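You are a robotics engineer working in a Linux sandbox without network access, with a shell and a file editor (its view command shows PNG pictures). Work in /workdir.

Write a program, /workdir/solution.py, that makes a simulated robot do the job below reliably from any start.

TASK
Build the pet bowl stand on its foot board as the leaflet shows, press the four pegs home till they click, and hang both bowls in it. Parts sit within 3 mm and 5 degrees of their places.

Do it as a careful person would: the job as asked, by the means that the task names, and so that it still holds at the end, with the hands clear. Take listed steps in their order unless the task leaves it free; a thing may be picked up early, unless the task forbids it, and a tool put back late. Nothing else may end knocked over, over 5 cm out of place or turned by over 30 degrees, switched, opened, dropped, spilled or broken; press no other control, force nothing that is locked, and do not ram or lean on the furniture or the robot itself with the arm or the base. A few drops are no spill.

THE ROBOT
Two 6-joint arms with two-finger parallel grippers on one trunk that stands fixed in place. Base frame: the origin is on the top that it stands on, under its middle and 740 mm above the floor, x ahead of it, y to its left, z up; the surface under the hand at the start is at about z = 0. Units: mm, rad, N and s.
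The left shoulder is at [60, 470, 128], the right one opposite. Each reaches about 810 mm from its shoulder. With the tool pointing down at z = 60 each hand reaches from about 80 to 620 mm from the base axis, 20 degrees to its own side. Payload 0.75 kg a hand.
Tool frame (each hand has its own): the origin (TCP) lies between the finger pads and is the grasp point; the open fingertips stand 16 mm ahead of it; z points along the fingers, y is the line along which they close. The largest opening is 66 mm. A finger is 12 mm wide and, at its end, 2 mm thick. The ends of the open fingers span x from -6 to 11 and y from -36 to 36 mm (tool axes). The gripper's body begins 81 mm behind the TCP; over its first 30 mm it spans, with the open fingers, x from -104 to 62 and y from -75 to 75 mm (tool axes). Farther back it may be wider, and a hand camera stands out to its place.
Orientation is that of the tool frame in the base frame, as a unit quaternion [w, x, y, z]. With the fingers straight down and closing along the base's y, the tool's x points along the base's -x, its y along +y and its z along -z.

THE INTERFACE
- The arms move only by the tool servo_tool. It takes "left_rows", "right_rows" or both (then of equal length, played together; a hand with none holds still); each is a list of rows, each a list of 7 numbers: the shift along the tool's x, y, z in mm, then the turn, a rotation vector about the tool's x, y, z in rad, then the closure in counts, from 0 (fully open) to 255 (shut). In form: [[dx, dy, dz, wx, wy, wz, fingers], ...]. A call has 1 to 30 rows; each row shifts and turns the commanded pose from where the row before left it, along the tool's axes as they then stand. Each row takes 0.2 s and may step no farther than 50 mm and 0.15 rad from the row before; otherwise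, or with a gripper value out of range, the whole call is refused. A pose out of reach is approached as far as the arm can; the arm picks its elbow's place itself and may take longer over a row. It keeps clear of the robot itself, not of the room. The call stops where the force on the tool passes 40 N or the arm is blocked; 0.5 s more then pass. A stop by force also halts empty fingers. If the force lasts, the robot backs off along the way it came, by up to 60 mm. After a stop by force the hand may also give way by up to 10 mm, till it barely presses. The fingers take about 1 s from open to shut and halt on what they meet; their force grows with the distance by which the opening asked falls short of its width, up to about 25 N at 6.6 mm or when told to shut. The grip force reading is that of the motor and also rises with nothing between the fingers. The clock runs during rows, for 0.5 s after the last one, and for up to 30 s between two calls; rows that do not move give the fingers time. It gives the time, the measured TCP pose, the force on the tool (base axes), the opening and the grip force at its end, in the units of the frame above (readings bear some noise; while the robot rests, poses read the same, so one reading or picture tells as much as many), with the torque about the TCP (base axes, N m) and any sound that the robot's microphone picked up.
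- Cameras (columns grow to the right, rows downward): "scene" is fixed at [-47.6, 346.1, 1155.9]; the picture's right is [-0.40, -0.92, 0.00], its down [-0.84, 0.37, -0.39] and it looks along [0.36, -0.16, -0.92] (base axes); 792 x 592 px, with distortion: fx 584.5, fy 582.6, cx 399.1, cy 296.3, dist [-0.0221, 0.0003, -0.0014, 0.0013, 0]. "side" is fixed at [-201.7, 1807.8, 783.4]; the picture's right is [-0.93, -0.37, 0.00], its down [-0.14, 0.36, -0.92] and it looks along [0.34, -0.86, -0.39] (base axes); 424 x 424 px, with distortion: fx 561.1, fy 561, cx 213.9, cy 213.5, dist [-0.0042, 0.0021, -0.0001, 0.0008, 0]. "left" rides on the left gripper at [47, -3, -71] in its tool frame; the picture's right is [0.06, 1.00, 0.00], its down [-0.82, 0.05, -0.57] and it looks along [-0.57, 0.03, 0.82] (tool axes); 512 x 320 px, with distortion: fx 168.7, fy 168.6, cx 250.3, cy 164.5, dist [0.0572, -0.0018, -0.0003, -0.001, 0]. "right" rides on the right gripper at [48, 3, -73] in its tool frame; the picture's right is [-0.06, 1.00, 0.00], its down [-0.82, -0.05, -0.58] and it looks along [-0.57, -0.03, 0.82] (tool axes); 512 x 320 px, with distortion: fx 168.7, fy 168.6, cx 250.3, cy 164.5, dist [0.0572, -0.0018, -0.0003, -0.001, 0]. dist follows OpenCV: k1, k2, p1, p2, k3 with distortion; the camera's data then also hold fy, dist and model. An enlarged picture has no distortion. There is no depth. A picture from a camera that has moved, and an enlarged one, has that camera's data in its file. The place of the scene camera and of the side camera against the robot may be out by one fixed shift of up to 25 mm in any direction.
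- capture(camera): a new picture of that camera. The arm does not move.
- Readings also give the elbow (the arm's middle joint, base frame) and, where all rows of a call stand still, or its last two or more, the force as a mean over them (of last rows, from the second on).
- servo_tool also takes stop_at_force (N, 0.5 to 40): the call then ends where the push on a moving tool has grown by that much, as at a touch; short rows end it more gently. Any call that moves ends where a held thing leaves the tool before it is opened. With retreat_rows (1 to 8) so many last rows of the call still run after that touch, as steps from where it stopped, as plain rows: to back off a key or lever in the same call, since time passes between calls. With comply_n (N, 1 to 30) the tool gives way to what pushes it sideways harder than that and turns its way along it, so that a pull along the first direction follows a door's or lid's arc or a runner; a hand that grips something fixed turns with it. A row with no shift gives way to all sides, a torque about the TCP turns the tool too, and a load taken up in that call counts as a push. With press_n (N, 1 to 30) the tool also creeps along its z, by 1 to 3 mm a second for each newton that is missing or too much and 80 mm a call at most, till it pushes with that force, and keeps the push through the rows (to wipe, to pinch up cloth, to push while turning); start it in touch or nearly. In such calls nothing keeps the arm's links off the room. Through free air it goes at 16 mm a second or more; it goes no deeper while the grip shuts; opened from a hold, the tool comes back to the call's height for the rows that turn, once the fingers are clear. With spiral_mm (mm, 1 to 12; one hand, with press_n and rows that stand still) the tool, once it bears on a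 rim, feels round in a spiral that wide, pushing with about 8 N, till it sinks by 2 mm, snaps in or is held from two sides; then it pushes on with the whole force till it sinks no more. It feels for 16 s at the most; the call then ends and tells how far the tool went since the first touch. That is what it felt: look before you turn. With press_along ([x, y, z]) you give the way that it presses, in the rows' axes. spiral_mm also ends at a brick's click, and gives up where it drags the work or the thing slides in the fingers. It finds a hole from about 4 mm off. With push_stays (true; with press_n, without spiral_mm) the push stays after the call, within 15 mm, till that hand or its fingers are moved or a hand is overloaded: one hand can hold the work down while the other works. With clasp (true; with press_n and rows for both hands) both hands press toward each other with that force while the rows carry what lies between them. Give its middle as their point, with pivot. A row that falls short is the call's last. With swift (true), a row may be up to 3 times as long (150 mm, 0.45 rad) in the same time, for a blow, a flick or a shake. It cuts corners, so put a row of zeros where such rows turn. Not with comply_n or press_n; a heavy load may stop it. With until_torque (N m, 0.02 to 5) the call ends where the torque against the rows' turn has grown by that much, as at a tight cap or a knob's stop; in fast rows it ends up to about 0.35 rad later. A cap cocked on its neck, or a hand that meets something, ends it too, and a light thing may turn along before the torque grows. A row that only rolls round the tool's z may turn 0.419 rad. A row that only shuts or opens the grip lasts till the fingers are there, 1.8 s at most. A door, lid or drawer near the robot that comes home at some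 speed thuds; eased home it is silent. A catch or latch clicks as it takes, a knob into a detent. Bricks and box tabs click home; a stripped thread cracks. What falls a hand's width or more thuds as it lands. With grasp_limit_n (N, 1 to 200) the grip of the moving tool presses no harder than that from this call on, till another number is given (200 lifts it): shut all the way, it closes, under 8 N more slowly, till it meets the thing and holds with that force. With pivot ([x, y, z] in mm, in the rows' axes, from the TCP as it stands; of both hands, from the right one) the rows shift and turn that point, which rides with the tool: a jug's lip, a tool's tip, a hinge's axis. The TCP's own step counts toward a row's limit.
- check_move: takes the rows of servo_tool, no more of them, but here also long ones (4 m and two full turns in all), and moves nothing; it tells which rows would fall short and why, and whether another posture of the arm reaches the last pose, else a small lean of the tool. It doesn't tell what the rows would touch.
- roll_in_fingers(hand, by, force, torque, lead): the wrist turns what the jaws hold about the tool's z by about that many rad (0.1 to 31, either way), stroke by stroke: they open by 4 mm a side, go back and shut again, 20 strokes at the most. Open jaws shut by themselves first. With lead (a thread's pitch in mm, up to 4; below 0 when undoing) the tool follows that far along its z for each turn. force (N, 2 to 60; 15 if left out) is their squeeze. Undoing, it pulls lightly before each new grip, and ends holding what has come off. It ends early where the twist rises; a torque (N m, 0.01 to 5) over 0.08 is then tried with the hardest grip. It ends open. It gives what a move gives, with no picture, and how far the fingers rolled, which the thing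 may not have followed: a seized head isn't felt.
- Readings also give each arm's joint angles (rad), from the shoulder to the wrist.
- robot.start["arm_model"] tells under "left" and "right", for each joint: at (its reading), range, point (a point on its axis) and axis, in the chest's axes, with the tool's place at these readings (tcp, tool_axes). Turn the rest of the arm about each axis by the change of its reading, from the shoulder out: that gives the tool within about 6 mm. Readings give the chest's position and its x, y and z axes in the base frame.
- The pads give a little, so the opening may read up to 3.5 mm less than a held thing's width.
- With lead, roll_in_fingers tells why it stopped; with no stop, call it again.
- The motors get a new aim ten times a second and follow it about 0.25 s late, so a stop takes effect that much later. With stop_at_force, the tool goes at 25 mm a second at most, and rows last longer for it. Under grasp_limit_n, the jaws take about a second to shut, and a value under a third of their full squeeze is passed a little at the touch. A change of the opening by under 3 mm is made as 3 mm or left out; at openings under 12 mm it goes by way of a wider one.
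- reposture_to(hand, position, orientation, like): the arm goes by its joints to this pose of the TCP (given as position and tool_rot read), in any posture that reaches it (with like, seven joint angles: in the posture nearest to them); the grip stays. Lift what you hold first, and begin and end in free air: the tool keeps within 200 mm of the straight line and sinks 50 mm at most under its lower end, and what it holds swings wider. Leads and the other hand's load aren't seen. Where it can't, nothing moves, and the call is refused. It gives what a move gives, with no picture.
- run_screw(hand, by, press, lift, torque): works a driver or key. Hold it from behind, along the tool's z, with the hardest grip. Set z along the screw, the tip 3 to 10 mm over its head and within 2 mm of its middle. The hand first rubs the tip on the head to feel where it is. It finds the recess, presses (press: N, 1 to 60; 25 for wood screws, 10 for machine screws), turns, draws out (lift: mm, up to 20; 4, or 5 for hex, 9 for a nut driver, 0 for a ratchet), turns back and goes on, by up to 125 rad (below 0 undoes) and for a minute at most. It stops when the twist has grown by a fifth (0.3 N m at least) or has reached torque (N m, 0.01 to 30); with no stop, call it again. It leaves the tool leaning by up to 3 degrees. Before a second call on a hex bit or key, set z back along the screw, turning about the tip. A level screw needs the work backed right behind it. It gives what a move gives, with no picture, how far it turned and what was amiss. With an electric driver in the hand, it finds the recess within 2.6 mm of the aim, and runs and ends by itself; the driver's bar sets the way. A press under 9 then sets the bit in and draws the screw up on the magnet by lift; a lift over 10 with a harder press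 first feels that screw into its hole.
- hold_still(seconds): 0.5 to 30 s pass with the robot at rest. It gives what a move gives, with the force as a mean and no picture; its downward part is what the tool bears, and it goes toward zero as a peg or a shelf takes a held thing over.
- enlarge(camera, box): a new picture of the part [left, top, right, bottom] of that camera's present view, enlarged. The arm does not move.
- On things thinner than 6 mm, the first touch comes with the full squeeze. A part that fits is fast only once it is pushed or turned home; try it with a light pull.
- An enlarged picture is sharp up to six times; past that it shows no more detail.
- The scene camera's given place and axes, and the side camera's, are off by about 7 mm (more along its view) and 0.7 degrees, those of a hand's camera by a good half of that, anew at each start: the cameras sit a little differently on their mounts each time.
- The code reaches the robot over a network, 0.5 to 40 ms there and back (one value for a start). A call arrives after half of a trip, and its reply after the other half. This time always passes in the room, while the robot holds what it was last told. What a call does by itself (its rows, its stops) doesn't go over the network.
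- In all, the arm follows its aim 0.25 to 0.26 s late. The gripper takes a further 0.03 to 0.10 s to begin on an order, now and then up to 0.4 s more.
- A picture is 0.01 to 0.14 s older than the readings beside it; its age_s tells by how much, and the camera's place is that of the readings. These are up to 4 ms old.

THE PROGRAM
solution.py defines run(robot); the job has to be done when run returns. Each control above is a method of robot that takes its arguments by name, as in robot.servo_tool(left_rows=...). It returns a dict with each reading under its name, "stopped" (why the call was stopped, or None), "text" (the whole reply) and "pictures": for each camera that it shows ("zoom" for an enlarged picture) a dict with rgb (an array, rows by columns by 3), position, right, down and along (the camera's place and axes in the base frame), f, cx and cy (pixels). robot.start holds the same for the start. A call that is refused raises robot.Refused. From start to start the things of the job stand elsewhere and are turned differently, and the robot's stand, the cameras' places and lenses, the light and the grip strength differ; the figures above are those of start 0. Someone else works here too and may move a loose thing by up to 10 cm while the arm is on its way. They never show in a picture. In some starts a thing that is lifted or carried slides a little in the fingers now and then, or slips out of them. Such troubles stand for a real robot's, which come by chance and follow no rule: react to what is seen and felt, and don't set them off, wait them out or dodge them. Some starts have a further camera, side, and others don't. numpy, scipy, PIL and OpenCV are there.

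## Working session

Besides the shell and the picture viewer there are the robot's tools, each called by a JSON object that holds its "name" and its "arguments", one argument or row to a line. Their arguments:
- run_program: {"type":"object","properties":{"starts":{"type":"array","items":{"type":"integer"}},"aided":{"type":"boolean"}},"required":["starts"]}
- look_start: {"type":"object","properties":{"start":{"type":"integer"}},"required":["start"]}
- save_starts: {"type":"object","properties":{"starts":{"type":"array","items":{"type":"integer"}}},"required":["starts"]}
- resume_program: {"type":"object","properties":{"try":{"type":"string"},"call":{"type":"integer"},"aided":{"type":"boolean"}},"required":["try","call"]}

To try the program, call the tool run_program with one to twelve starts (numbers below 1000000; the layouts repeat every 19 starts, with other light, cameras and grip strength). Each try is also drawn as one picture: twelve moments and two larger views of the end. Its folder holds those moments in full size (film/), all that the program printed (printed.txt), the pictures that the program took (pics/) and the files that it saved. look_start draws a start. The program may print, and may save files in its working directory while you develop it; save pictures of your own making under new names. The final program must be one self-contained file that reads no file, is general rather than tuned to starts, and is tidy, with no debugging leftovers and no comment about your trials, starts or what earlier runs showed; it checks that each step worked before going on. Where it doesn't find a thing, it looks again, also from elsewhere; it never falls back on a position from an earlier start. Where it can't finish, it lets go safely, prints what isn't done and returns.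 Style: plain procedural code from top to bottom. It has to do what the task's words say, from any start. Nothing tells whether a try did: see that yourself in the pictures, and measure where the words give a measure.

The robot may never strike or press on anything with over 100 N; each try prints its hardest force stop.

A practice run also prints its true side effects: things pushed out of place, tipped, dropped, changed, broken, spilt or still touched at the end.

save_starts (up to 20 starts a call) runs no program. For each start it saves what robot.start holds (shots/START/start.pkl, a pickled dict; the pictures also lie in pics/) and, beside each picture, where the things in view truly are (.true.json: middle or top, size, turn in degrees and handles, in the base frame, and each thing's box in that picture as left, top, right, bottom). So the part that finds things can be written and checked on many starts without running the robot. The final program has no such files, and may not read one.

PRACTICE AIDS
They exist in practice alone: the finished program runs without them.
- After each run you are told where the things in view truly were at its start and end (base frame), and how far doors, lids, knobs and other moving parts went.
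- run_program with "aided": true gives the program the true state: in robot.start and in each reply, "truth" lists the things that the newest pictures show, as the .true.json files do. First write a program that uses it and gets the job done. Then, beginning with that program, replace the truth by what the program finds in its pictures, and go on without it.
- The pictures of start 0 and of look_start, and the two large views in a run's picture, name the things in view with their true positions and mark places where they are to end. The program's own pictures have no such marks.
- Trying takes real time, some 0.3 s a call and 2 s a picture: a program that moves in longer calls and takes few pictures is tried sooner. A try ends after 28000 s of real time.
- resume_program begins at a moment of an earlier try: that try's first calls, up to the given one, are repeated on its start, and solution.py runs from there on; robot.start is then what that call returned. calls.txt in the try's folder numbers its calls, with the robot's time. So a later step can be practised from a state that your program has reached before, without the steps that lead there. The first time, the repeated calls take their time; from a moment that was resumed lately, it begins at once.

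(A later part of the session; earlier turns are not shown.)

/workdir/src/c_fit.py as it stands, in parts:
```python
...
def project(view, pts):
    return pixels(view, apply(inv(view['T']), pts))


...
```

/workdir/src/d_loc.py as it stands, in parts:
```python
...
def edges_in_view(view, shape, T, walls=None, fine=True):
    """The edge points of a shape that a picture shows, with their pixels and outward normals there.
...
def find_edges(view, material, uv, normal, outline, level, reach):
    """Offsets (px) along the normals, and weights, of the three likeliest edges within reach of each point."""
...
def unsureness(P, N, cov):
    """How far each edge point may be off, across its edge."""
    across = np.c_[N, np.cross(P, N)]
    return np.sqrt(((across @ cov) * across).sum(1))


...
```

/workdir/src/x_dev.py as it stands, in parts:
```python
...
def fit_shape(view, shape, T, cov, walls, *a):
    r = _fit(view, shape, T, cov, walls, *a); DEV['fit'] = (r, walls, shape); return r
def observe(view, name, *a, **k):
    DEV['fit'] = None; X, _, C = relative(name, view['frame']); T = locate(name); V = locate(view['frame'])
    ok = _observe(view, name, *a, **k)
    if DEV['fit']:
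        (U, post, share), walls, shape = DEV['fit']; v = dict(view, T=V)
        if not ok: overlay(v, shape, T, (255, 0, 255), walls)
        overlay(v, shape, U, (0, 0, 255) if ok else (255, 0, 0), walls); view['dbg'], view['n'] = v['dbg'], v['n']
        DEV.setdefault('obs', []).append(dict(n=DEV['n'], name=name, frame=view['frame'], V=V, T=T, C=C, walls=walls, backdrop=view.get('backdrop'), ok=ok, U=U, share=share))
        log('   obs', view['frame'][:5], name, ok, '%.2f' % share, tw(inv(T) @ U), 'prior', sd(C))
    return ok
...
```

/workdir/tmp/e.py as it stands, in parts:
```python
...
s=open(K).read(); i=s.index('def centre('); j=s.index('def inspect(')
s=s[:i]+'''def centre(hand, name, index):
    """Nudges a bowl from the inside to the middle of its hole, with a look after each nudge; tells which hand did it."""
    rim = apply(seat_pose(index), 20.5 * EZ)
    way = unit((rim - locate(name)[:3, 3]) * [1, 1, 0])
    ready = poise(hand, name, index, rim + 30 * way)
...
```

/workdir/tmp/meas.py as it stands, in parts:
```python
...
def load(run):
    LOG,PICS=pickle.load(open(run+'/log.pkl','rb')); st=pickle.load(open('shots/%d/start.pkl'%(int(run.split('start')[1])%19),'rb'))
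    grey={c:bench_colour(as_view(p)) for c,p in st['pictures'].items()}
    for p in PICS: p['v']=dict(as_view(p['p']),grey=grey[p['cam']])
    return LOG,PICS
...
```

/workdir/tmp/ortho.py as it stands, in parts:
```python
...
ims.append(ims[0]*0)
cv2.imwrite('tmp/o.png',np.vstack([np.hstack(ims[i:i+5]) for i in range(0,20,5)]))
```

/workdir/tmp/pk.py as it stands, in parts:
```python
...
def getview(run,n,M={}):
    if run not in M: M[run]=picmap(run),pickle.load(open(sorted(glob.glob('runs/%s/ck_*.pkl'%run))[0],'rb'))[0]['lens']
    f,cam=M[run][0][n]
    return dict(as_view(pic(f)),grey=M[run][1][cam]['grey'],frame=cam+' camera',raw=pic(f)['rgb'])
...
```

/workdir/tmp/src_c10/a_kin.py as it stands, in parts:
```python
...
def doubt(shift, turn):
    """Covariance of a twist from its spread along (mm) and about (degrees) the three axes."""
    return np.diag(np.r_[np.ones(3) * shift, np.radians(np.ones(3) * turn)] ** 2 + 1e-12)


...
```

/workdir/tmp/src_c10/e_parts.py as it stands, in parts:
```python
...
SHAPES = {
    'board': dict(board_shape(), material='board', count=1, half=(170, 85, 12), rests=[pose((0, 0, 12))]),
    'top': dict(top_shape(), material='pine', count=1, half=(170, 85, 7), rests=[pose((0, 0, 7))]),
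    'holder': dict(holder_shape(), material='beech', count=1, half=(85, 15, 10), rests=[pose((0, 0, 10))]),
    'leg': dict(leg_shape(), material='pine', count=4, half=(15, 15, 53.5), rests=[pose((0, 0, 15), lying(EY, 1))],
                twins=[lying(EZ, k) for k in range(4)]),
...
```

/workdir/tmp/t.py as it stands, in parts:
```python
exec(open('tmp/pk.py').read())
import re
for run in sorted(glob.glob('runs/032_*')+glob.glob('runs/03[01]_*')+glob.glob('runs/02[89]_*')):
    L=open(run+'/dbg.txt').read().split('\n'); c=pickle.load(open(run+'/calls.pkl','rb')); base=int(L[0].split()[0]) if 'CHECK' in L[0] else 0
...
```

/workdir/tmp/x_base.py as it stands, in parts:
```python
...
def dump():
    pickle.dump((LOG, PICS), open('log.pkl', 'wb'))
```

```bash
cd /workdir; head -30 tmp/meas.py; grep -n "peg" src/e_parts.py src/c_fit.py; cat > tmp/pegs.py <<'E'
exec(open('tmp/pk.py').read())
import sys
out=[]
for run in sorted(r[5:] for r in glob.glob('runs/032_*')):
    O=[o for o in pickle.load(open(f'runs/{run}/obs.pkl','rb')) if 'peg' in o['name'] and o['n']>100 and 'scene' not in o['frame']]
    for o in O:
        v=getview(run,o['n']); v.update(T=o['V'],backdrop=o['backdrop']); sh=SHAPES['peg']
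        P,N,*_=edges_in_view(v,sh,o['T'],o['walls']); prior=2*o['C']+doubt(.4,.2)
        U,post,share=fit_shape(v,sh,o['T'],prior,o['walls'],np.sqrt(np.mean(unsureness(P,N,prior)**2)))
        out.append((run,o['n'],o['name'],o['share'],share,U,o['U']))
pickle.dump(out,open('tmp/pegs_%s.pkl'%sys.argv[1],'wb'))
a=np.array([o[3:5] for o in out]); print(len(a),np.percentile(a,[5,10,25,50],axis=0).T,(a<.65).mean(0))
E
time python3 tmp/pegs.py old
```

```text
import sys,time; sys.path.insert(0,'src')
import glob; exec(''.join(open(f).read() for f in sorted(glob.glob('src/[a-w]_*.py'))))
from tools import *
def draw(view,shape,T,k=1,im=None,walls=None):
    if im is None: im=cv2.resize(view['rgb'].astype(np.uint8),None,fx=k,fy=k,interpolation=cv2.INTER_CUBIC)
    P,N,O,uv,n,_=edges_in_view(view,shape,T,walls)
    for u,o in zip(uv,O):
        x,y=np.round((u+.5)*k-.5).astype(int); im[y:y+1,x:x+1]=(0,0,255) if o else (255,0,0)
    return im
def board(a=145,b=65,m=8.8,L=170,W=85):
    return dict(block_shape([(-L,L,-W,W,0,24)],[(x-m,x+m,y-m,y+m,6,25) for x in(-a,a) for y in(-b,b)],0.5),material='board')
def report(view,shape,T,O_only=True,R=1.2):
    P,N,O,uv,n,_=edges_in_view(view,shape,T)
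    C=inv(view['T'])@T
    sc=((pixels(view,apply(C,P+0.1*N))-uv)*n).sum(1)*10
    off,st=find_edges(view,shape['material'],uv,n,O,int(R*np.median(sc))+1)
    e=off[:,0]; w=st[:,0]
    E=shape['edges']; i=np.argmin(((P[:,None]-E[None,:,:3])**2).sum(2),1); D=E[i,3:6]; Q=E[i,:3]
    key=[(int(np.abs(d).argmax()),)+tuple(np.round(p*(np.abs(d)<.5),1))+(np.sign(p@np.abs(d)) if abs(p@np.abs(d))>40 and shape['material']=='board' and p[2]>1 and abs(p[0])<169 and abs(p[1])<84 else 0,) for p,d in zip(Q,D)]
    for k in sorted(set(key)):
        m=np.array([q==k for q in key])&(w>0.1)
        if m.sum()>=3 and (O[m].mean()>.5 or not O_only): print('  %s'%'xyz'[k[0]],np.round(Q[m].mean(0),1),'N',np.round(N[m].mean(0),1),'O' if O[m].mean()>.5 else '-',m.sum(),'off %.2f sd %.2f'%(np.median(e[m]/sc[m]),np.std(e[m]/sc[m])))
def load(run):
    LOG,PICS=pickle.load(open(run+'/log.pkl','rb')); st=pickle.load(open('shots/%d/start.pkl'%(int(run.split('start')[1])%19),'rb'))
    grey={c:bench_colour(as_view(p)) for c,p in st['pictures'].items()}
    for p in PICS: p['v']=dict(as_view(p['p']),grey=grey[p['cam']])
    return LOG,PICS
import json
def pic(path):
    d=json.load(open(path[:-4]+'.json')); d['rgb']=np.array(Image.open(path).convert('RGB')); return d
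src/e_parts.py:37:def peg_shape():
src/e_parts.py:38:    """The peg's gloss mirrors the background along its outline, so it looks a little thinner than it is."""
src/e_parts.py:86:    'peg': dict(peg_shape(), material='peg', count=4, half=(9, 9, 21), rests=[pose((0, 0, 7.3), rot(EY * np.radians(80)))]),
src/e_parts.py:95:    if kind == 'peg':
717 [[0.51 0.58 0.72 0.86]
 [0.51 0.58 0.72 0.86]] [0.16 0.16]
real	0m18.863s
user	0m16.487s
sys	0m0.408s
```

```bash
cd /workdir; cat > tmp/pegv.py <<'E'
exec(open('tmp/pk.py').read())
import sys
out=pickle.load(open('tmp/pegs_%s.pkl'%sys.argv[1],'rb')); bad=[o for o in out if o[4]<float(sys.argv[2])]; print(len(bad)); ims=[]; cache={}
for run,n,name,s0,s,U,U0 in bad[::max(1,len(bad)//40)][:40]:
    if run not in cache: cache[run]=pickle.load(open(f'runs/{run}/obs.pkl','rb'))
    o=next(o for o in cache[run] if o['n']==n and o['name']==name); v=getview(run,n); v.update(T=o['V'],backdrop=o['backdrop'])
    c=project(v,U[:3,3][None])[0]; r=32*v['f'][0]/np.linalg.norm(U[:3,3]-o['V'][:3,3]); k=120/r
    im=cv2.warpAffine((v['rgb'].clip(0,255)/255)**.7*255,np.array([[k,0,120-k*c[0]],[0,k,120-k*c[1]]]),(240,240),flags=cv2.INTER_CUBIC).clip(0,255).astype(np.uint8)
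    P,N,O,uv,nm,sc,lv=edges_in_view(v,SHAPES['peg'],U,o['walls'])
    if len(P):
        px=v['f'][0]/np.linalg.norm(U[:3,3]-o['V'][:3,3]); tol=max(.25*px,.55); off,st=find_edges(v,'peg',uv,nm,O,lv,np.full(len(P),int(2.5*tol+1))); good=((np.abs(off)<2*tol)&(st>.12)).any(1)
        for u,g in zip(uv,good): x,y=((u-c)*k+120).round().astype(int); im[max(0,y):y+2,max(0,x):x+2]=(0,255,0) if g else (255,0,0)
    cv2.putText(im,'%s %d %.2f'%(run[-3:],n,s),(2,12),0,.45,(255,255,0),1); ims.append(im[...,::-1])
while len(ims)%8: ims.append(ims[0]*0)
cv2.imwrite('tmp/o.png',np.vstack([np.hstack(ims[i:i+8]) for i in range(0,len(ims),8)]))
E
python3 tmp/pegv.py old 0.67; sed -n 37,50p src/e_parts.py
```

```text
133
def peg_shape():
    """The peg's gloss mirrors the background along its outline, so it looks a little thinner than it is."""
    rings = (21, 7, (0, 58)), (19, 8.85, (58, 90)), (9, 8.85, (180, 90)), (-19.6, 3.85, (140, 90)), (-21, 2.8, (180, 140))
    rows = [row for z, radius, faces in rings for row in ring_points(EZ * z, radius, faces, step=1.5)]
    for radius, lo, hi in ((8.85, 9.7, 19), (3.85, -19.3, 8.5)):
        rows += [np.r_[0, 0, z, way * EZ, np.zeros(6), radius] for z in np.arange(lo, hi, 1.3) for way in (1, -1)]
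    return dict(edges=np.array(rows), boxes=[], holes=[], rods=[(8.45, 9.2, 18.8), (3.55, -19.6, 9.2)], scale=0.04)


def bowl_shape():
    rim = ring_points(EZ * 20.3, 63.5, (0, 165), step=3) + ring_points(EZ * 20.5, 54.3, (0, -78), step=3)
    return dict(edges=np.array(rim), boxes=[], holes=[], rods=[(48, -20, 18)])
```

View /workdir/tmp/o.png

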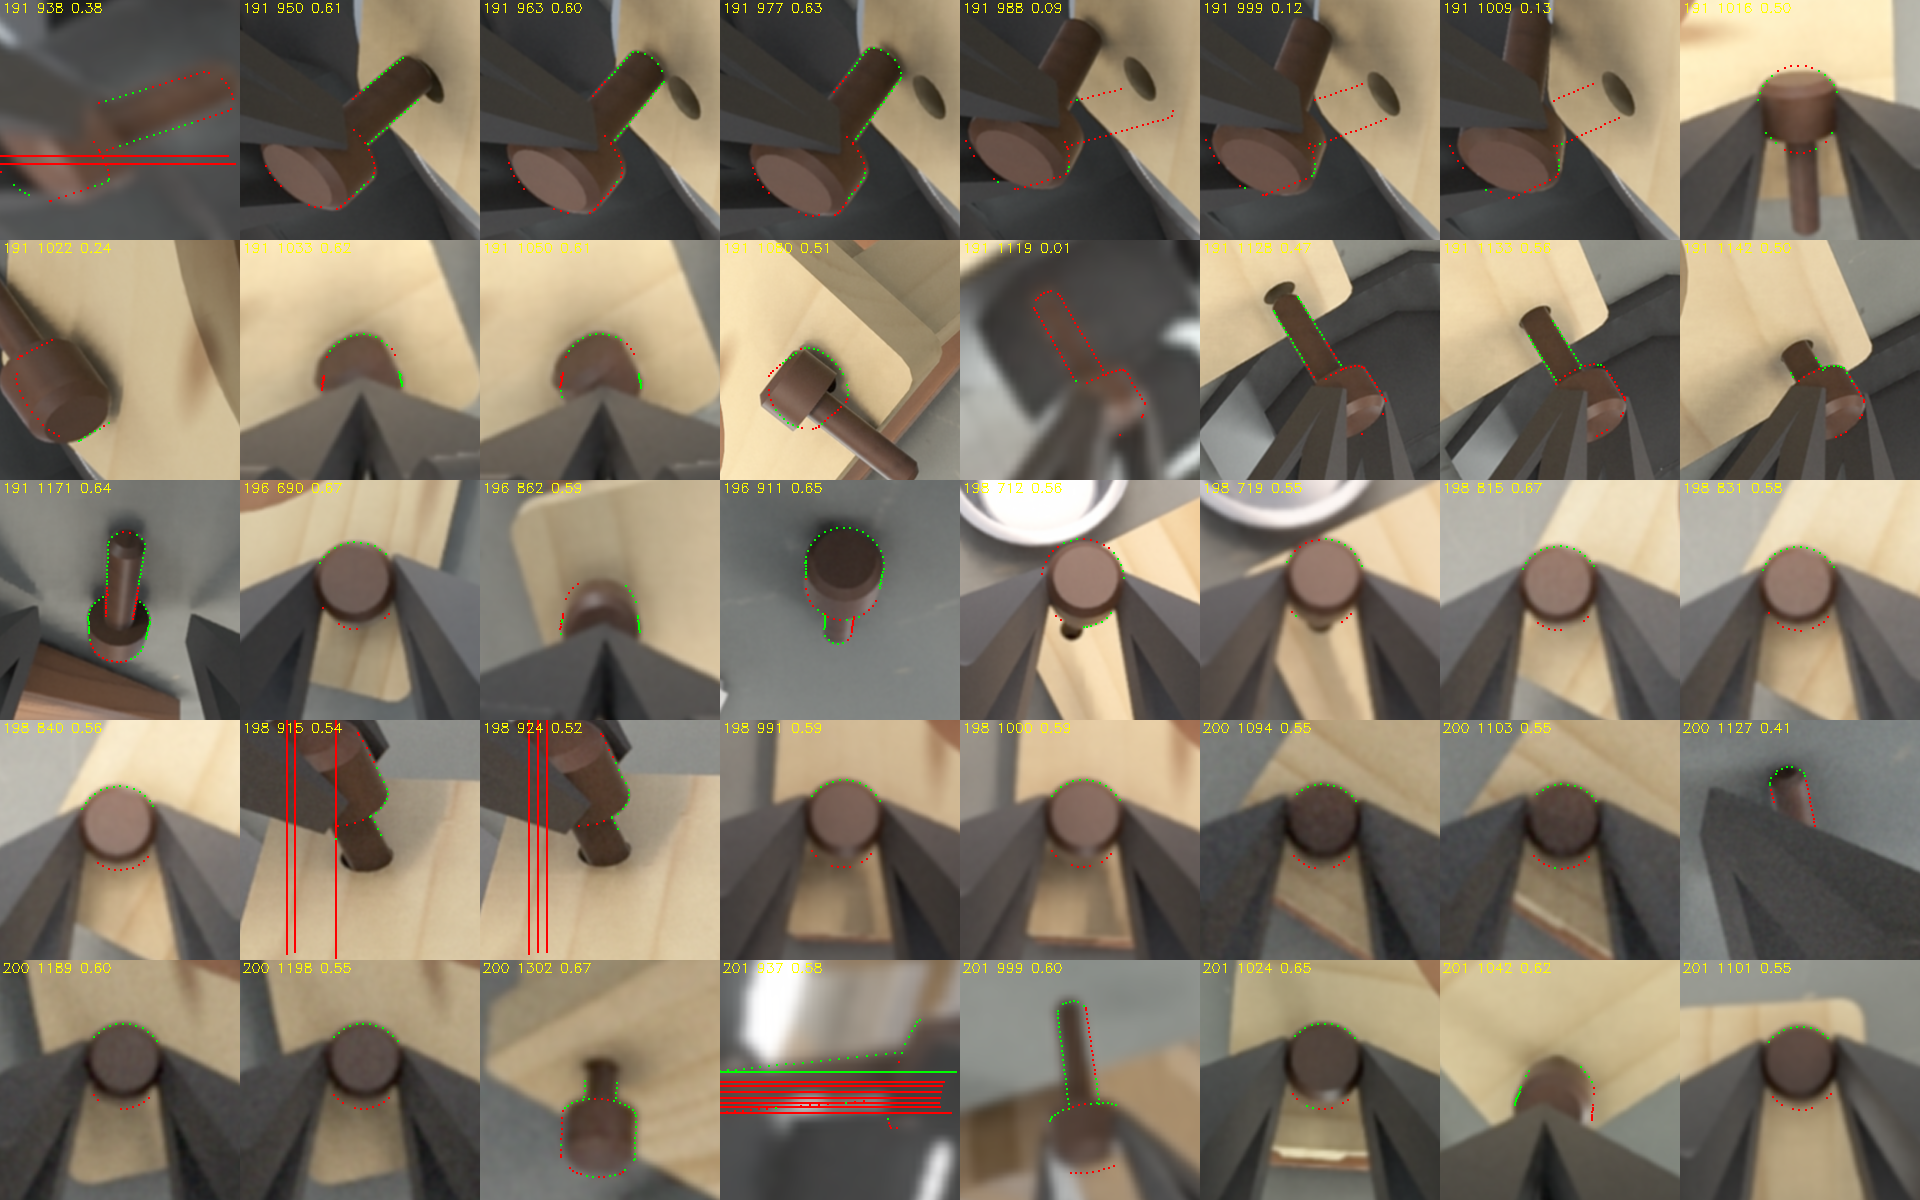

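```bash
cd /workdir; wc -l src/*.py; cat src/d_loc.py
```

```text
   157 src/a_kin.py
    69 src/b_solid.py
   133 src/c_fit.py
   211 src/d_loc.py
   103 src/e_parts.py
   151 src/f_find.py
   207 src/g_belief.py
   241 src/h_move.py
   187 src/i_map.py
   301 src/j_plan.py
   576 src/k_skill.py
    94 src/l_run.py
    12 src/tools.py
    75 src/x_dev.py
  2517 total


def ramp(x, lo, hi):
    return ((x - lo) / (hi - lo)).clip(0, 1)


def chroma(rgb):
    x = np.log(rgb + 6.0)
    return np.stack([x[..., 0] - x[..., 1], x[..., 1] - x[..., 2]], -1)


def bench_colour(view):
    """The chroma of the bare bench in a picture that shows much of it."""
    grid = np.stack(np.meshgrid(np.arange(120, 600, 10.), np.arange(-450, 650, 10.), [0.]), -1).reshape(-1, 3)
    seen = apply(inv(view['T']), grid)
    uv = pixels(view, seen)
    rgb = sample(view['rgb'], uv[in_picture(view, uv) & (seen[:, 2] > 50)])
    c, light = chroma(rgb), rgb.mean(1)
    plain = (c[:, 0] < np.percentile(c[:, 0], 40)) & (light > 0.6 * np.median(light))
    return np.median(c[plain], 0)


def material_map(view, material):
    """How much each pixel looks like the material, 0 to 1."""
    if material not in view:
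        if 'chroma' not in view:
            view['chroma'] = chroma(view['rgb']) - view['grey']
        a, b, light = view['chroma'][..., 0], view['chroma'][..., 1], view['rgb'].mean(2)
        glare = ramp(light, 190, 240)
        if material == 'pine':
            m = ramp(0.5 * a + b + 0.09 * glare, 0.10, 0.22) * ramp(a - 0.45 * b, 0.21, 0.13)
        elif material == 'board':
            m = ramp(a - 0.3 * b + 0.05 * glare, 0.14, 0.24) * ramp(b - 0.35 * a, -0.02, 0.06)
        elif material == 'beech':
            m = ramp(a + 0.06 * glare, 0.13, 0.20) * ramp(b + 0.06 * glare, 0.12, 0.20) * ramp(a - 0.5 * b + 0.03 * glare, 0.03, 0.09)
        elif material == 'peg':
            a, b = (cv2.GaussianBlur(c, (0, 0), 1.2) for c in (a, b))
            m = np.maximum(ramp(a, 0.14, 0.30) * ramp(a - 1.2 * b, 0.02, 0.12) * ramp(light, 150, 120), ramp(a - 0.6 * b, 0.10, 0.17) * ramp(light, 70, 50))
        elif material == 'finger':
            ratio = np.log((view['rgb'] + 12) / (view['open'] + 12))
            m = ramp(np.abs(ratio - np.median(ratio[:len(ratio) // 3], (0, 1))).max(2), 0.05, 0.18)
        else:
            m = ramp(b + 0.3 * np.abs(a), 0.0, -0.04) * ramp(light, 60, 90)
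        view[material] = m.astype(np.float32)
    return view[material]


def outline_field(view, material):
    """For each of twelve outward directions, the distance to the material's nearest such outline."""
    key = material + ' outline'
    if key not in view:
        m = cv2.GaussianBlur(material_map(view, material), (0, 0), 1.0)
        gx, gy = cv2.Sobel(m, cv2.CV_32F, 1, 0), cv2.Sobel(m, cv2.CV_32F, 0, 1)
        solid = (m > 0.5).astype(np.uint8)
        rim = (solid > cv2.erode(solid, np.ones((3, 3), np.uint8))) & (np.hypot(gx, gy) > 0.4)
        v, u = np.nonzero(rim)
        angle = np.arctan2(-gy[v, u], -gx[v, u])
        field = np.empty((12,) + m.shape, np.uint8)
        for k in range(12):
            near = np.abs(wrap(angle - k * np.pi / 6)) < 0.42
            img = np.ones(m.shape, np.uint8)
            img[v[near], u[near]] = 0
            field[k] = 2 * cv2.distanceTransform(img, cv2.DIST_L2, 3).clip(0, 127)
        view[key] = field
    return view[key]


def edges_in_view(view, shape, T, walls=None, fine=True):
    """The edge points of a shape that a picture shows, with their pixels and outward normals there.

    A fine fit leaves out a lower edge where the upper one, which shows better, runs close beside it, and blunt inner edges."""
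    eye = view['T'][:3, 3]
    P, D, N, outline, level, rounding = visible_edges(shape, apply(inv(T), eye), T[2, :3])
    C = inv(view['T']) @ T
    seen = apply(C, P)
    uv = pixels(view, seen)
    along = pixels(view, apply(C, P + 0.1 * D)) - uv
    length = np.linalg.norm(along, axis=1) + 1e-9
    normal = along[:, ::-1] * [1, -1] / length[:, None]
    normal *= np.where(((pixels(view, apply(C, P + 0.1 * N)) - uv) * normal).sum(1) < 0, -1, 1)[:, None]
    keep = in_picture(view, uv, 3) & (seen[:, 2] > 25)
    if fine and shape['material'] == 'peg':
        keep &= outline & stands_clear(view, apply(T, P))
    elif fine:
        lower, upper = np.flatnonzero(keep & (level < 0)), np.flatnonzero(keep & (level > 0) & ~outline)
        apart = uv[lower, None] - uv[upper]
        near = np.maximum(7, 3 * view['f'][0] / seen[lower, 2:])
        beside = (np.abs((apart * normal[lower, None]).sum(2)) < near) & (np.abs(D[lower] @ D[upper].T) > 0.9)
        beside &= np.linalg.norm(apart, axis=2) < 1.5 * near + 1.5 * np.abs(P[lower] @ T[2, :3] - (P[upper] @ T[2, :3])[:, None]).T * view['f'][0] / seen[lower, 2:]
        keep[lower[beside.any(1)]], outline[upper[beside.any(0)]] = False, True
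        keep &= outline | (rounding < 0.7)
    keep[keep] = ~screened(walls, apply(T, P[keep] + 0.4 * N[keep]), eye)
    return P[keep], N[keep], outline[keep], uv[keep], normal[keep], length[keep] * 10, level[keep]


def stands_clear(view, pts):
    """Which points have nothing behind them that looks like their own material."""
    eye = view['T'][:3, 3]
    return ~screened(view.get('backdrop'), eye + 4 * (pts - eye), eye)


def outline_points(view, shape, T, walls=None):
    """Some points of a shape's outline: in its frame, their pixels, their outward directions (of twelve) and weights."""
    P, N, outline, uv, normal, *_ = edges_in_view(view, shape, T, walls, False)
    outline[outline] = ~hidden(shape, P[outline] + 1.2 * N[outline], apply(inv(T), view['T'][:3, 3]), True)
    outline[outline] = stands_clear(view, apply(T, P[outline] + 1.2 * N[outline]))
    pick = np.flatnonzero(outline)[np.linspace(0, outline.sum() - 1, min(outline.sum(), 80)).astype(int)]
    bins = np.round(np.arctan2(normal[pick, 1], normal[pick, 0]) * 6 / np.pi).astype(int) % 12
    weight = np.bincount(bins, minlength=12)[bins] ** -0.45
    return P[pick], uv[pick], bins, weight / max(weight.sum(), 1e-9)


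def outline_match(view, shape, T):
    """How well a shape's outline lies on its material's, 0 to 1."""
    _, uv, bins, weight = outline_points(view, shape, T)
    u, v = (uv + 0.5).astype(int).T
    return 1 / (1 + (outline_field(view, shape['material'])[bins, v, u] / 4.0) ** 2) @ weight


def search(view, shape, T, cov, walls=None, count=900):
    """Coarse pose: of many drawn from the prior, the one whose outline best matches the material's."""
    field, rng = outline_field(view, shape['material']), np.random.default_rng(0)
    root, C = np.linalg.cholesky(cov + 1e-12 * np.eye(6)), inv(view['T']) @ T
    mean, scatter, best = np.zeros(6), np.eye(6) * 1.3, 0.0
    for turn in range(6 if count > 400 else 4):
        P, _, bins, weight = outline_points(view, shape, T @ twist(root @ mean), walls)
        if len(P) < 8:
            break
        z = mean + rng.standard_normal((count * (2 if turn == 0 else 1), 6)) @ np.linalg.cholesky(scatter).T
        z[0] = mean
        x = z @ root.T
        moved = P @ (C[:3, :3] @ Rotation.from_rotvec(x[:, 3:]).as_matrix()).transpose(0, 2, 1)
        uv = pixels(view, moved + apply(C, x[:, :3])[:, None])
        reach = max(1.5, 0.3 * np.median(np.linalg.norm(uv - uv[0], axis=2)))
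        inside = in_picture(view, uv)
        at = np.where(inside[..., None], uv + 0.5, 0).astype(int)
        score = np.where(inside, 1 / (1 + (field[bins, at[..., 1], at[..., 0]] / (2 * reach)) ** 2), 0.3) @ weight
        order = np.argsort(0.002 * (z ** 2).sum(1) - score)[:25]
        mean, best = z[order[0]], score[order[0]]
        scatter = (z[order] - mean).T @ (z[order] - mean) / 25 + 1e-5 * np.eye(6)
    return T @ twist(root @ mean), best


def find_edges(view, material, uv, normal, outline, level, reach):
    """Offsets (px) along the normals, and weights, of the three likeliest edges within reach of each point."""
    s = np.arange(-reach.max() - 2.5, reach.max() + 2.51, 0.5)
    at = uv[:, None] + s[None, :, None] * normal[:, None]
    side = normal[:, None, ::-1] * [1, -1]
    rgb = sum(sample(view['rgb'], at + k * side) for k in (-1.2, 0, 1.2)) / 3
    g = np.linalg.norm(rgb[:, 2:] - rgb[:, :-2], axis=2) * 100 / (rgb[:, 1:-1].mean(2) + 30)
    left, mid, right = g[:, 3:-5], g[:, 4:-4], g[:, 5:-3]
    if material == 'peg':
        light = np.log(rgb[..., 1] + 10)
        sides = ramp(light[:, 10:] - light[:, :-10], 0.08, 0.4)
    else:
        own = sample(material_map(view, material), at)
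        inner, outer = own[:, :-10], own[:, 10:]
        sides = np.where(outline[:, None], inner * (1 - 0.5 * outer), 0.5 * inner * outer)
        sides = np.where(level[:, None] > 0, np.maximum(sides, 0.8 * np.maximum(inner, outer * ~outline[:, None])), sides)
    strength = sides * mid / (mid + 10) * ((mid >= left) & (mid > right) & (mid > 1.5) & (np.abs(s[5:-5]) <= reach[:, None]))
    offset = s[5:-5] + 0.25 * (left - right) / np.minimum(left - 2 * mid + right, -1e-6)
    top = np.argsort(-strength, 1)[:, :3]
    return np.take_along_axis(offset, top, 1), np.take_along_axis(strength, top, 1)


def unsureness(P, N, cov):
    """How far each edge point may be off, across its edge."""
    across = np.c_[N, np.cross(P, N)]
    return np.sqrt(((across @ cov) * across).sum(1))


def refine(view, shape, T, prior, cov, walls=None, slack=(1.5, 1.5)):
    """Fine pose from a picture's edges: the pose, its covariance and the share of outline found.

    At first an edge is sought as far off as the prior allows, within the bounds of the slack."""
    info, post, share = np.linalg.inv(cov + 1e-12 * np.eye(6)), cov, 0.0
    for fade, least in ((1, 0), (0.6, 0), (0.35, 0), (0, 0.3), (0, 0.25)):
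        P, N, outline, uv, normal, scale, level = edges_in_view(view, shape, T, walls)
        if not len(P):
            return T, cov, 0.0
        C = inv(view['T']) @ T
        px, play = view['f'][0] / apply(C, P)[:, 2], least + fade * np.clip(1.2 * unsureness(P, N, cov), *slack)
        tol = np.maximum(play * px, 0.4 + 0.6 * play)
        reach = np.minimum(2.5 * np.maximum(tol, np.median(tol)) + 1, 30).astype(int)
        offset, strength = find_edges(view, shape['material'], uv, normal, outline, level, reach)
        J = np.column_stack([((pixels(view, apply(C, P + 0.01 * e)) - uv) * normal).sum(1) * 100 for e in np.eye(3)])
        J = np.c_[J, np.cross(P, J)]
        noise = np.hypot(0.3, 0.2 * px) * np.sqrt(np.maximum(1, 3 / scale)) * np.where((level < 0) & (apply(T, P)[:, 2] < 5), 2.5, 1)
        due = outline * np.where(stands_clear(view, apply(T, P + N)), 1, 0.3)
        away, x, rows = untwist(inv(prior) @ T), np.zeros(6), np.arange(len(J))
        for _ in range(4):
            miss = offset - (J @ x)[:, None]
            vote = strength / (1 + (miss / tol[:, None]) ** 2) ** 2
            pick = vote.argmax(1)
            w = vote[rows, pick] / noise ** 2
            post = np.linalg.inv(J.T @ (J * w[:, None]) + info)
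            x = post @ (J.T @ (w * offset[rows, pick]) - info @ away)
        T = T @ twist(x)
        good = ((np.abs(miss) < 2 * tol[:, None]) & (strength > 0.12)).any(1)
        share = good @ due / max(due.sum(), 10)
    return T, post, share


def fit_shape(view, shape, T, cov, walls, unsure):
    """The better of two fits: one from a coarse search, where the pose is unsure, and one from the pose as it stands."""
    fits = []
    if unsure > 1.6:
        fits.append(refine(view, shape, search(view, shape, T, cov, walls, 900 if unsure > 6 else 300)[0], T, cov, walls))
    if not fits or (unsure < 6 and fits[0][2] < 0.8):
        fits.append(refine(view, shape, T, T, cov, walls, (min(1.5, 1.2 * unsure), 4.0)))
    return max(fits, key=lambda fit: fit[2])
```

```bash
cd /workdir; cat src/e_parts.py; cat tmp/pegs.py; cat tmp/pegv.py
```

```text
# ---------------------------------------------------------------- the parts (origin in the middle, z up as built)

CORNERS = [(145 * i, 66 * j) for i in (-1, 1) for j in (-1, 1)]
BOWL_HOLES = [(-70, 0), (70, 0)]
HOLDER_HOLES = [(x, 0) for x in (-66, -22, 22, 66)]


def lying(axis, quarters):
    return rot(axis * quarters * np.pi / 2)


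def rail_shape(length, body, height, cuts=()):
    h = height / 2
    return block_shape([(-body / 2, body / 2, -7, 7, -h, h), (-length / 2, length / 2, -4, 4, -h, h)], cuts, 0.9)


def with_rings(shape, rings):
    return dict(shape, edges=np.vstack([shape['edges']] + rings))


def leg_shape():
    shape = block_shape([(-15, 15, -15, 15, -36.7, 53.5), (-8, 8, -8, 8, -53.5, -36.7)],
                        [(7.6, 16, -4.25, 4.25, 25.7, 54), (-4.25, 4.25, 7.6, 16, 25.7, 54)], 0.3, 1.5)
    return with_rings(shape, [ring_points(EZ * 53.5, 4.25, (0, -90))])


def top_shape():
    shape = block_shape([(-170, 170, -85, 85, -7, 7)], bevel=0.6, step=3)
    E = shape['edges']
    holes = [(x, y, 56.5) for x, y in BOWL_HOLES] + [(x, y, 4.75) for x, y in CORNERS]
    shape.update(edges=E[(np.abs(E[:, 0]) < 163) | (np.abs(E[:, 1]) < 78)], holes=holes)
    return with_rings(shape, [ring_points([x, y, 7 * up], r, (90 - 90 * up, -90), 0.2, 3) for x, y, r in holes for up in (1, -1)])


def peg_shape():
    """The peg's gloss mirrors the background along its outline, so it looks a little thinner than it is."""
    rings = (21, 7, (0, 58)), (19, 8.85, (58, 90)), (9, 8.85, (180, 90)), (-19.6, 3.85, (140, 90)), (-21, 2.8, (180, 140))
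    rows = [row for z, radius, faces in rings for row in ring_points(EZ * z, radius, faces, step=1.5)]
    for radius, lo, hi in ((8.85, 9.7, 19), (3.85, -19.3, 8.5)):
        rows += [np.r_[0, 0, z, way * EZ, np.zeros(6), radius] for z in np.arange(lo, hi, 1.3) for way in (1, -1)]
    return dict(edges=np.array(rows), boxes=[], holes=[], rods=[(8.45, 9.2, 18.8), (3.55, -19.6, 9.2)], scale=0.04)


def bowl_shape():
    rim = ring_points(EZ * 20.3, 63.5, (0, 165), step=3) + ring_points(EZ * 20.5, 54.3, (0, -78), step=3)
    return dict(edges=np.array(rim), boxes=[], holes=[], rods=[(48, -20, 18)])


def holder_shape():
    shape = block_shape([(-85, 85, -15, 15, -10, 10)], step=3)
    return with_rings(shape, [ring_points([x, y, 10], 4.4, (0, -90)) for x, y in HOLDER_HOLES])


def board_shape():
    return block_shape([(-170, 170, -85, 85, -12, 12)], [(x - 8.5, x + 8.5, y - 8.5, y + 8.5, -6, 13) for x, y in CORNERS], 0.3, 2.5)


def finger_shape(width):
    """The outline of the two fingers as their hand's camera sees it, in the tool's frame."""
    wires = [((14.2, 13.1, -9.3), (9.4, 1.3, 16.1)), ((9.4, 0, 16.1), (-0.7, 0, 16.3)), ((-0.7, 0, 16.3), (-22.9, 6.3, -45))]
    rows = []
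    for side in (1, -1):
        for wire in np.add(wires, [0, width / 2, 0]) * [1, side, 1]:
            rows += edge_points(*wire[::side], np.zeros(3), np.zeros(3), 0.0, 1.5)[1:-1]
    return dict(edges=np.array(rows), boxes=[], holes=[], rods=[], material='finger', half=(15, 40, 20))


def rail_rests(height):
    return [pose((0, 0, height / 2)), pose((0, 0, 7), lying(EX, 1))]


# rests: the ways it can lie on the bench; twins: turns that look alike from afar; same: turns that change nothing.
HALF_TURNS = [np.eye(3), lying(EZ, 2), lying(EX, 2), lying(EY, 2)]
SHAPES = {
    'board': dict(board_shape(), material='board', count=1, half=(170, 85, 12), rests=[pose((0, 0, 12))]),
    'top': dict(top_shape(), material='pine', count=1, half=(170, 85, 7), rests=[pose((0, 0, 7))]),
    'holder': dict(holder_shape(), material='beech', count=1, half=(85, 15, 10), rests=[pose((0, 0, 10))]),
    'leg': dict(leg_shape(), material='pine', count=4, half=(15, 15, 53.5), rests=[pose((0, 0, 15), lying(EY, 1))],
                twins=[lying(EZ, k) for k in range(4)]),
    'long rail': dict(rail_shape(272.6, 258.6, 28, [(-4.25, 4.25, 2.1, 8, -6, 15)]), material='pine', count=2,
                      half=(136.3, 7, 14), rests=rail_rests(28), twins=HALF_TURNS),
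    'end rail': dict(rail_shape(114.6, 100.6, 28), material='pine', count=2, half=(57.3, 7, 14), rests=rail_rests(28)),
    'cross rail': dict(rail_shape(126.6, 116.6, 20), material='pine', count=1, half=(63.3, 7, 10), rests=rail_rests(20)),
    'peg': dict(peg_shape(), material='peg', count=4, half=(9, 9, 21), rests=[pose((0, 0, 7.3), rot(EY * np.radians(80)))]),
    'bowl': dict(bowl_shape(), material='steel', count=2, half=(63.5, 63.5, 20.5), rests=[pose((0, 0, 20.5))]),
}


def hull_solids(kind):
    x, y, z = SHAPES[kind]['half']
    if kind == 'bowl':
        return [(solid((-47, 47, -21, 21, -z), (-61, 61, -26, 26, z)), turned(EZ, 45 * k)) for k in range(4)]
    if kind == 'peg':
        return [(box(-8.5, 8.5, -8.5, 8.5, 9, z, 6), np.eye(4)), (box(-4, 4, -4, 4, -z, 9, 6), np.eye(4))]
    if kind == 'leg':
        return [(box(-x, x, -y, y, -36.7, z), np.eye(4)), (box(-8, 8, -8, 8, -z, -36.7), np.eye(4))]
    return [(box(-x, x, -y, y, -z, z), np.eye(4))]


HULLS = {kind: hull_solids(kind) for kind in SHAPES}
PEG_HOLES = [box(x - 5.5, x + 5.5, y - 5.5, y + 5.5, 6.5, 7.2) for x, y in CORNERS]
exec(open('tmp/pk.py').read())
import sys
out=[]
for run in sorted(r[5:] for r in glob.glob('runs/032_*')):
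    O=[o for o in pickle.load(open(f'runs/{run}/obs.pkl','rb')) if 'peg' in o['name'] and o['n']>100 and 'scene' not in o['frame']]
    for o in O:
        v=getview(run,o['n']); v.update(T=o['V'],backdrop=o['backdrop']); sh=SHAPES['peg']
        P,N,*_=edges_in_view(v,sh,o['T'],o['walls']); prior=2*o['C']+doubt(.4,.2)
        U,post,share=fit_shape(v,sh,o['T'],prior,o['walls'],np.sqrt(np.mean(unsureness(P,N,prior)**2)))
        out.append((run,o['n'],o['name'],o['share'],share,U,o['U']))
pickle.dump(out,open('tmp/pegs_%s.pkl'%sys.argv[1],'wb'))
a=np.array([o[3:5] for o in out]); print(len(a),np.percentile(a,[5,10,25,50],axis=0).T,(a<.65).mean(0))
exec(open('tmp/pk.py').read())
import sys
out=pickle.load(open('tmp/pegs_%s.pkl'%sys.argv[1],'rb')); bad=[o for o in out if o[4]<float(sys.argv[2])]; print(len(bad)); ims=[]; cache={}
for run,n,name,s0,s,U,U0 in bad[::max(1,len(bad)//40)][:40]:
    if run not in cache: cache[run]=pickle.load(open(f'runs/{run}/obs.pkl','rb'))
    o=next(o for o in cache[run] if o['n']==n and o['name']==name); v=getview(run,n); v.update(T=o['V'],backdrop=o['backdrop'])
    c=project(v,U[:3,3][None])[0]; r=32*v['f'][0]/np.linalg.norm(U[:3,3]-o['V'][:3,3]); k=120/r
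    im=cv2.warpAffine((v['rgb'].clip(0,255)/255)**.7*255,np.array([[k,0,120-k*c[0]],[0,k,120-k*c[1]]]),(240,240),flags=cv2.INTER_CUBIC).clip(0,255).astype(np.uint8)
    P,N,O,uv,nm,sc,lv=edges_in_view(v,SHAPES['peg'],U,o['walls'])
    if len(P):
        px=v['f'][0]/np.linalg.norm(U[:3,3]-o['V'][:3,3]); tol=max(.25*px,.55); off,st=find_edges(v,'peg',uv,nm,O,lv,np.full(len(P),int(2.5*tol+1))); good=((np.abs(off)<2*tol)&(st>.12)).any(1)
        for u,g in zip(uv,good): x,y=((u-c)*k+120).round().astype(int); im[max(0,y):y+2,max(0,x):x+2]=(0,255,0) if g else (255,0,0)
    cv2.putText(im,'%s %d %.2f'%(run[-3:],n,s),(2,12),0,.45,(255,255,0),1); ims.append(im[...,::-1])
while len(ims)%8: ims.append(ims[0]*0)
cv2.imwrite('tmp/o.png',np.vstack([np.hstack(ims[i:i+8]) for i in range(0,len(ims),8)]))
```

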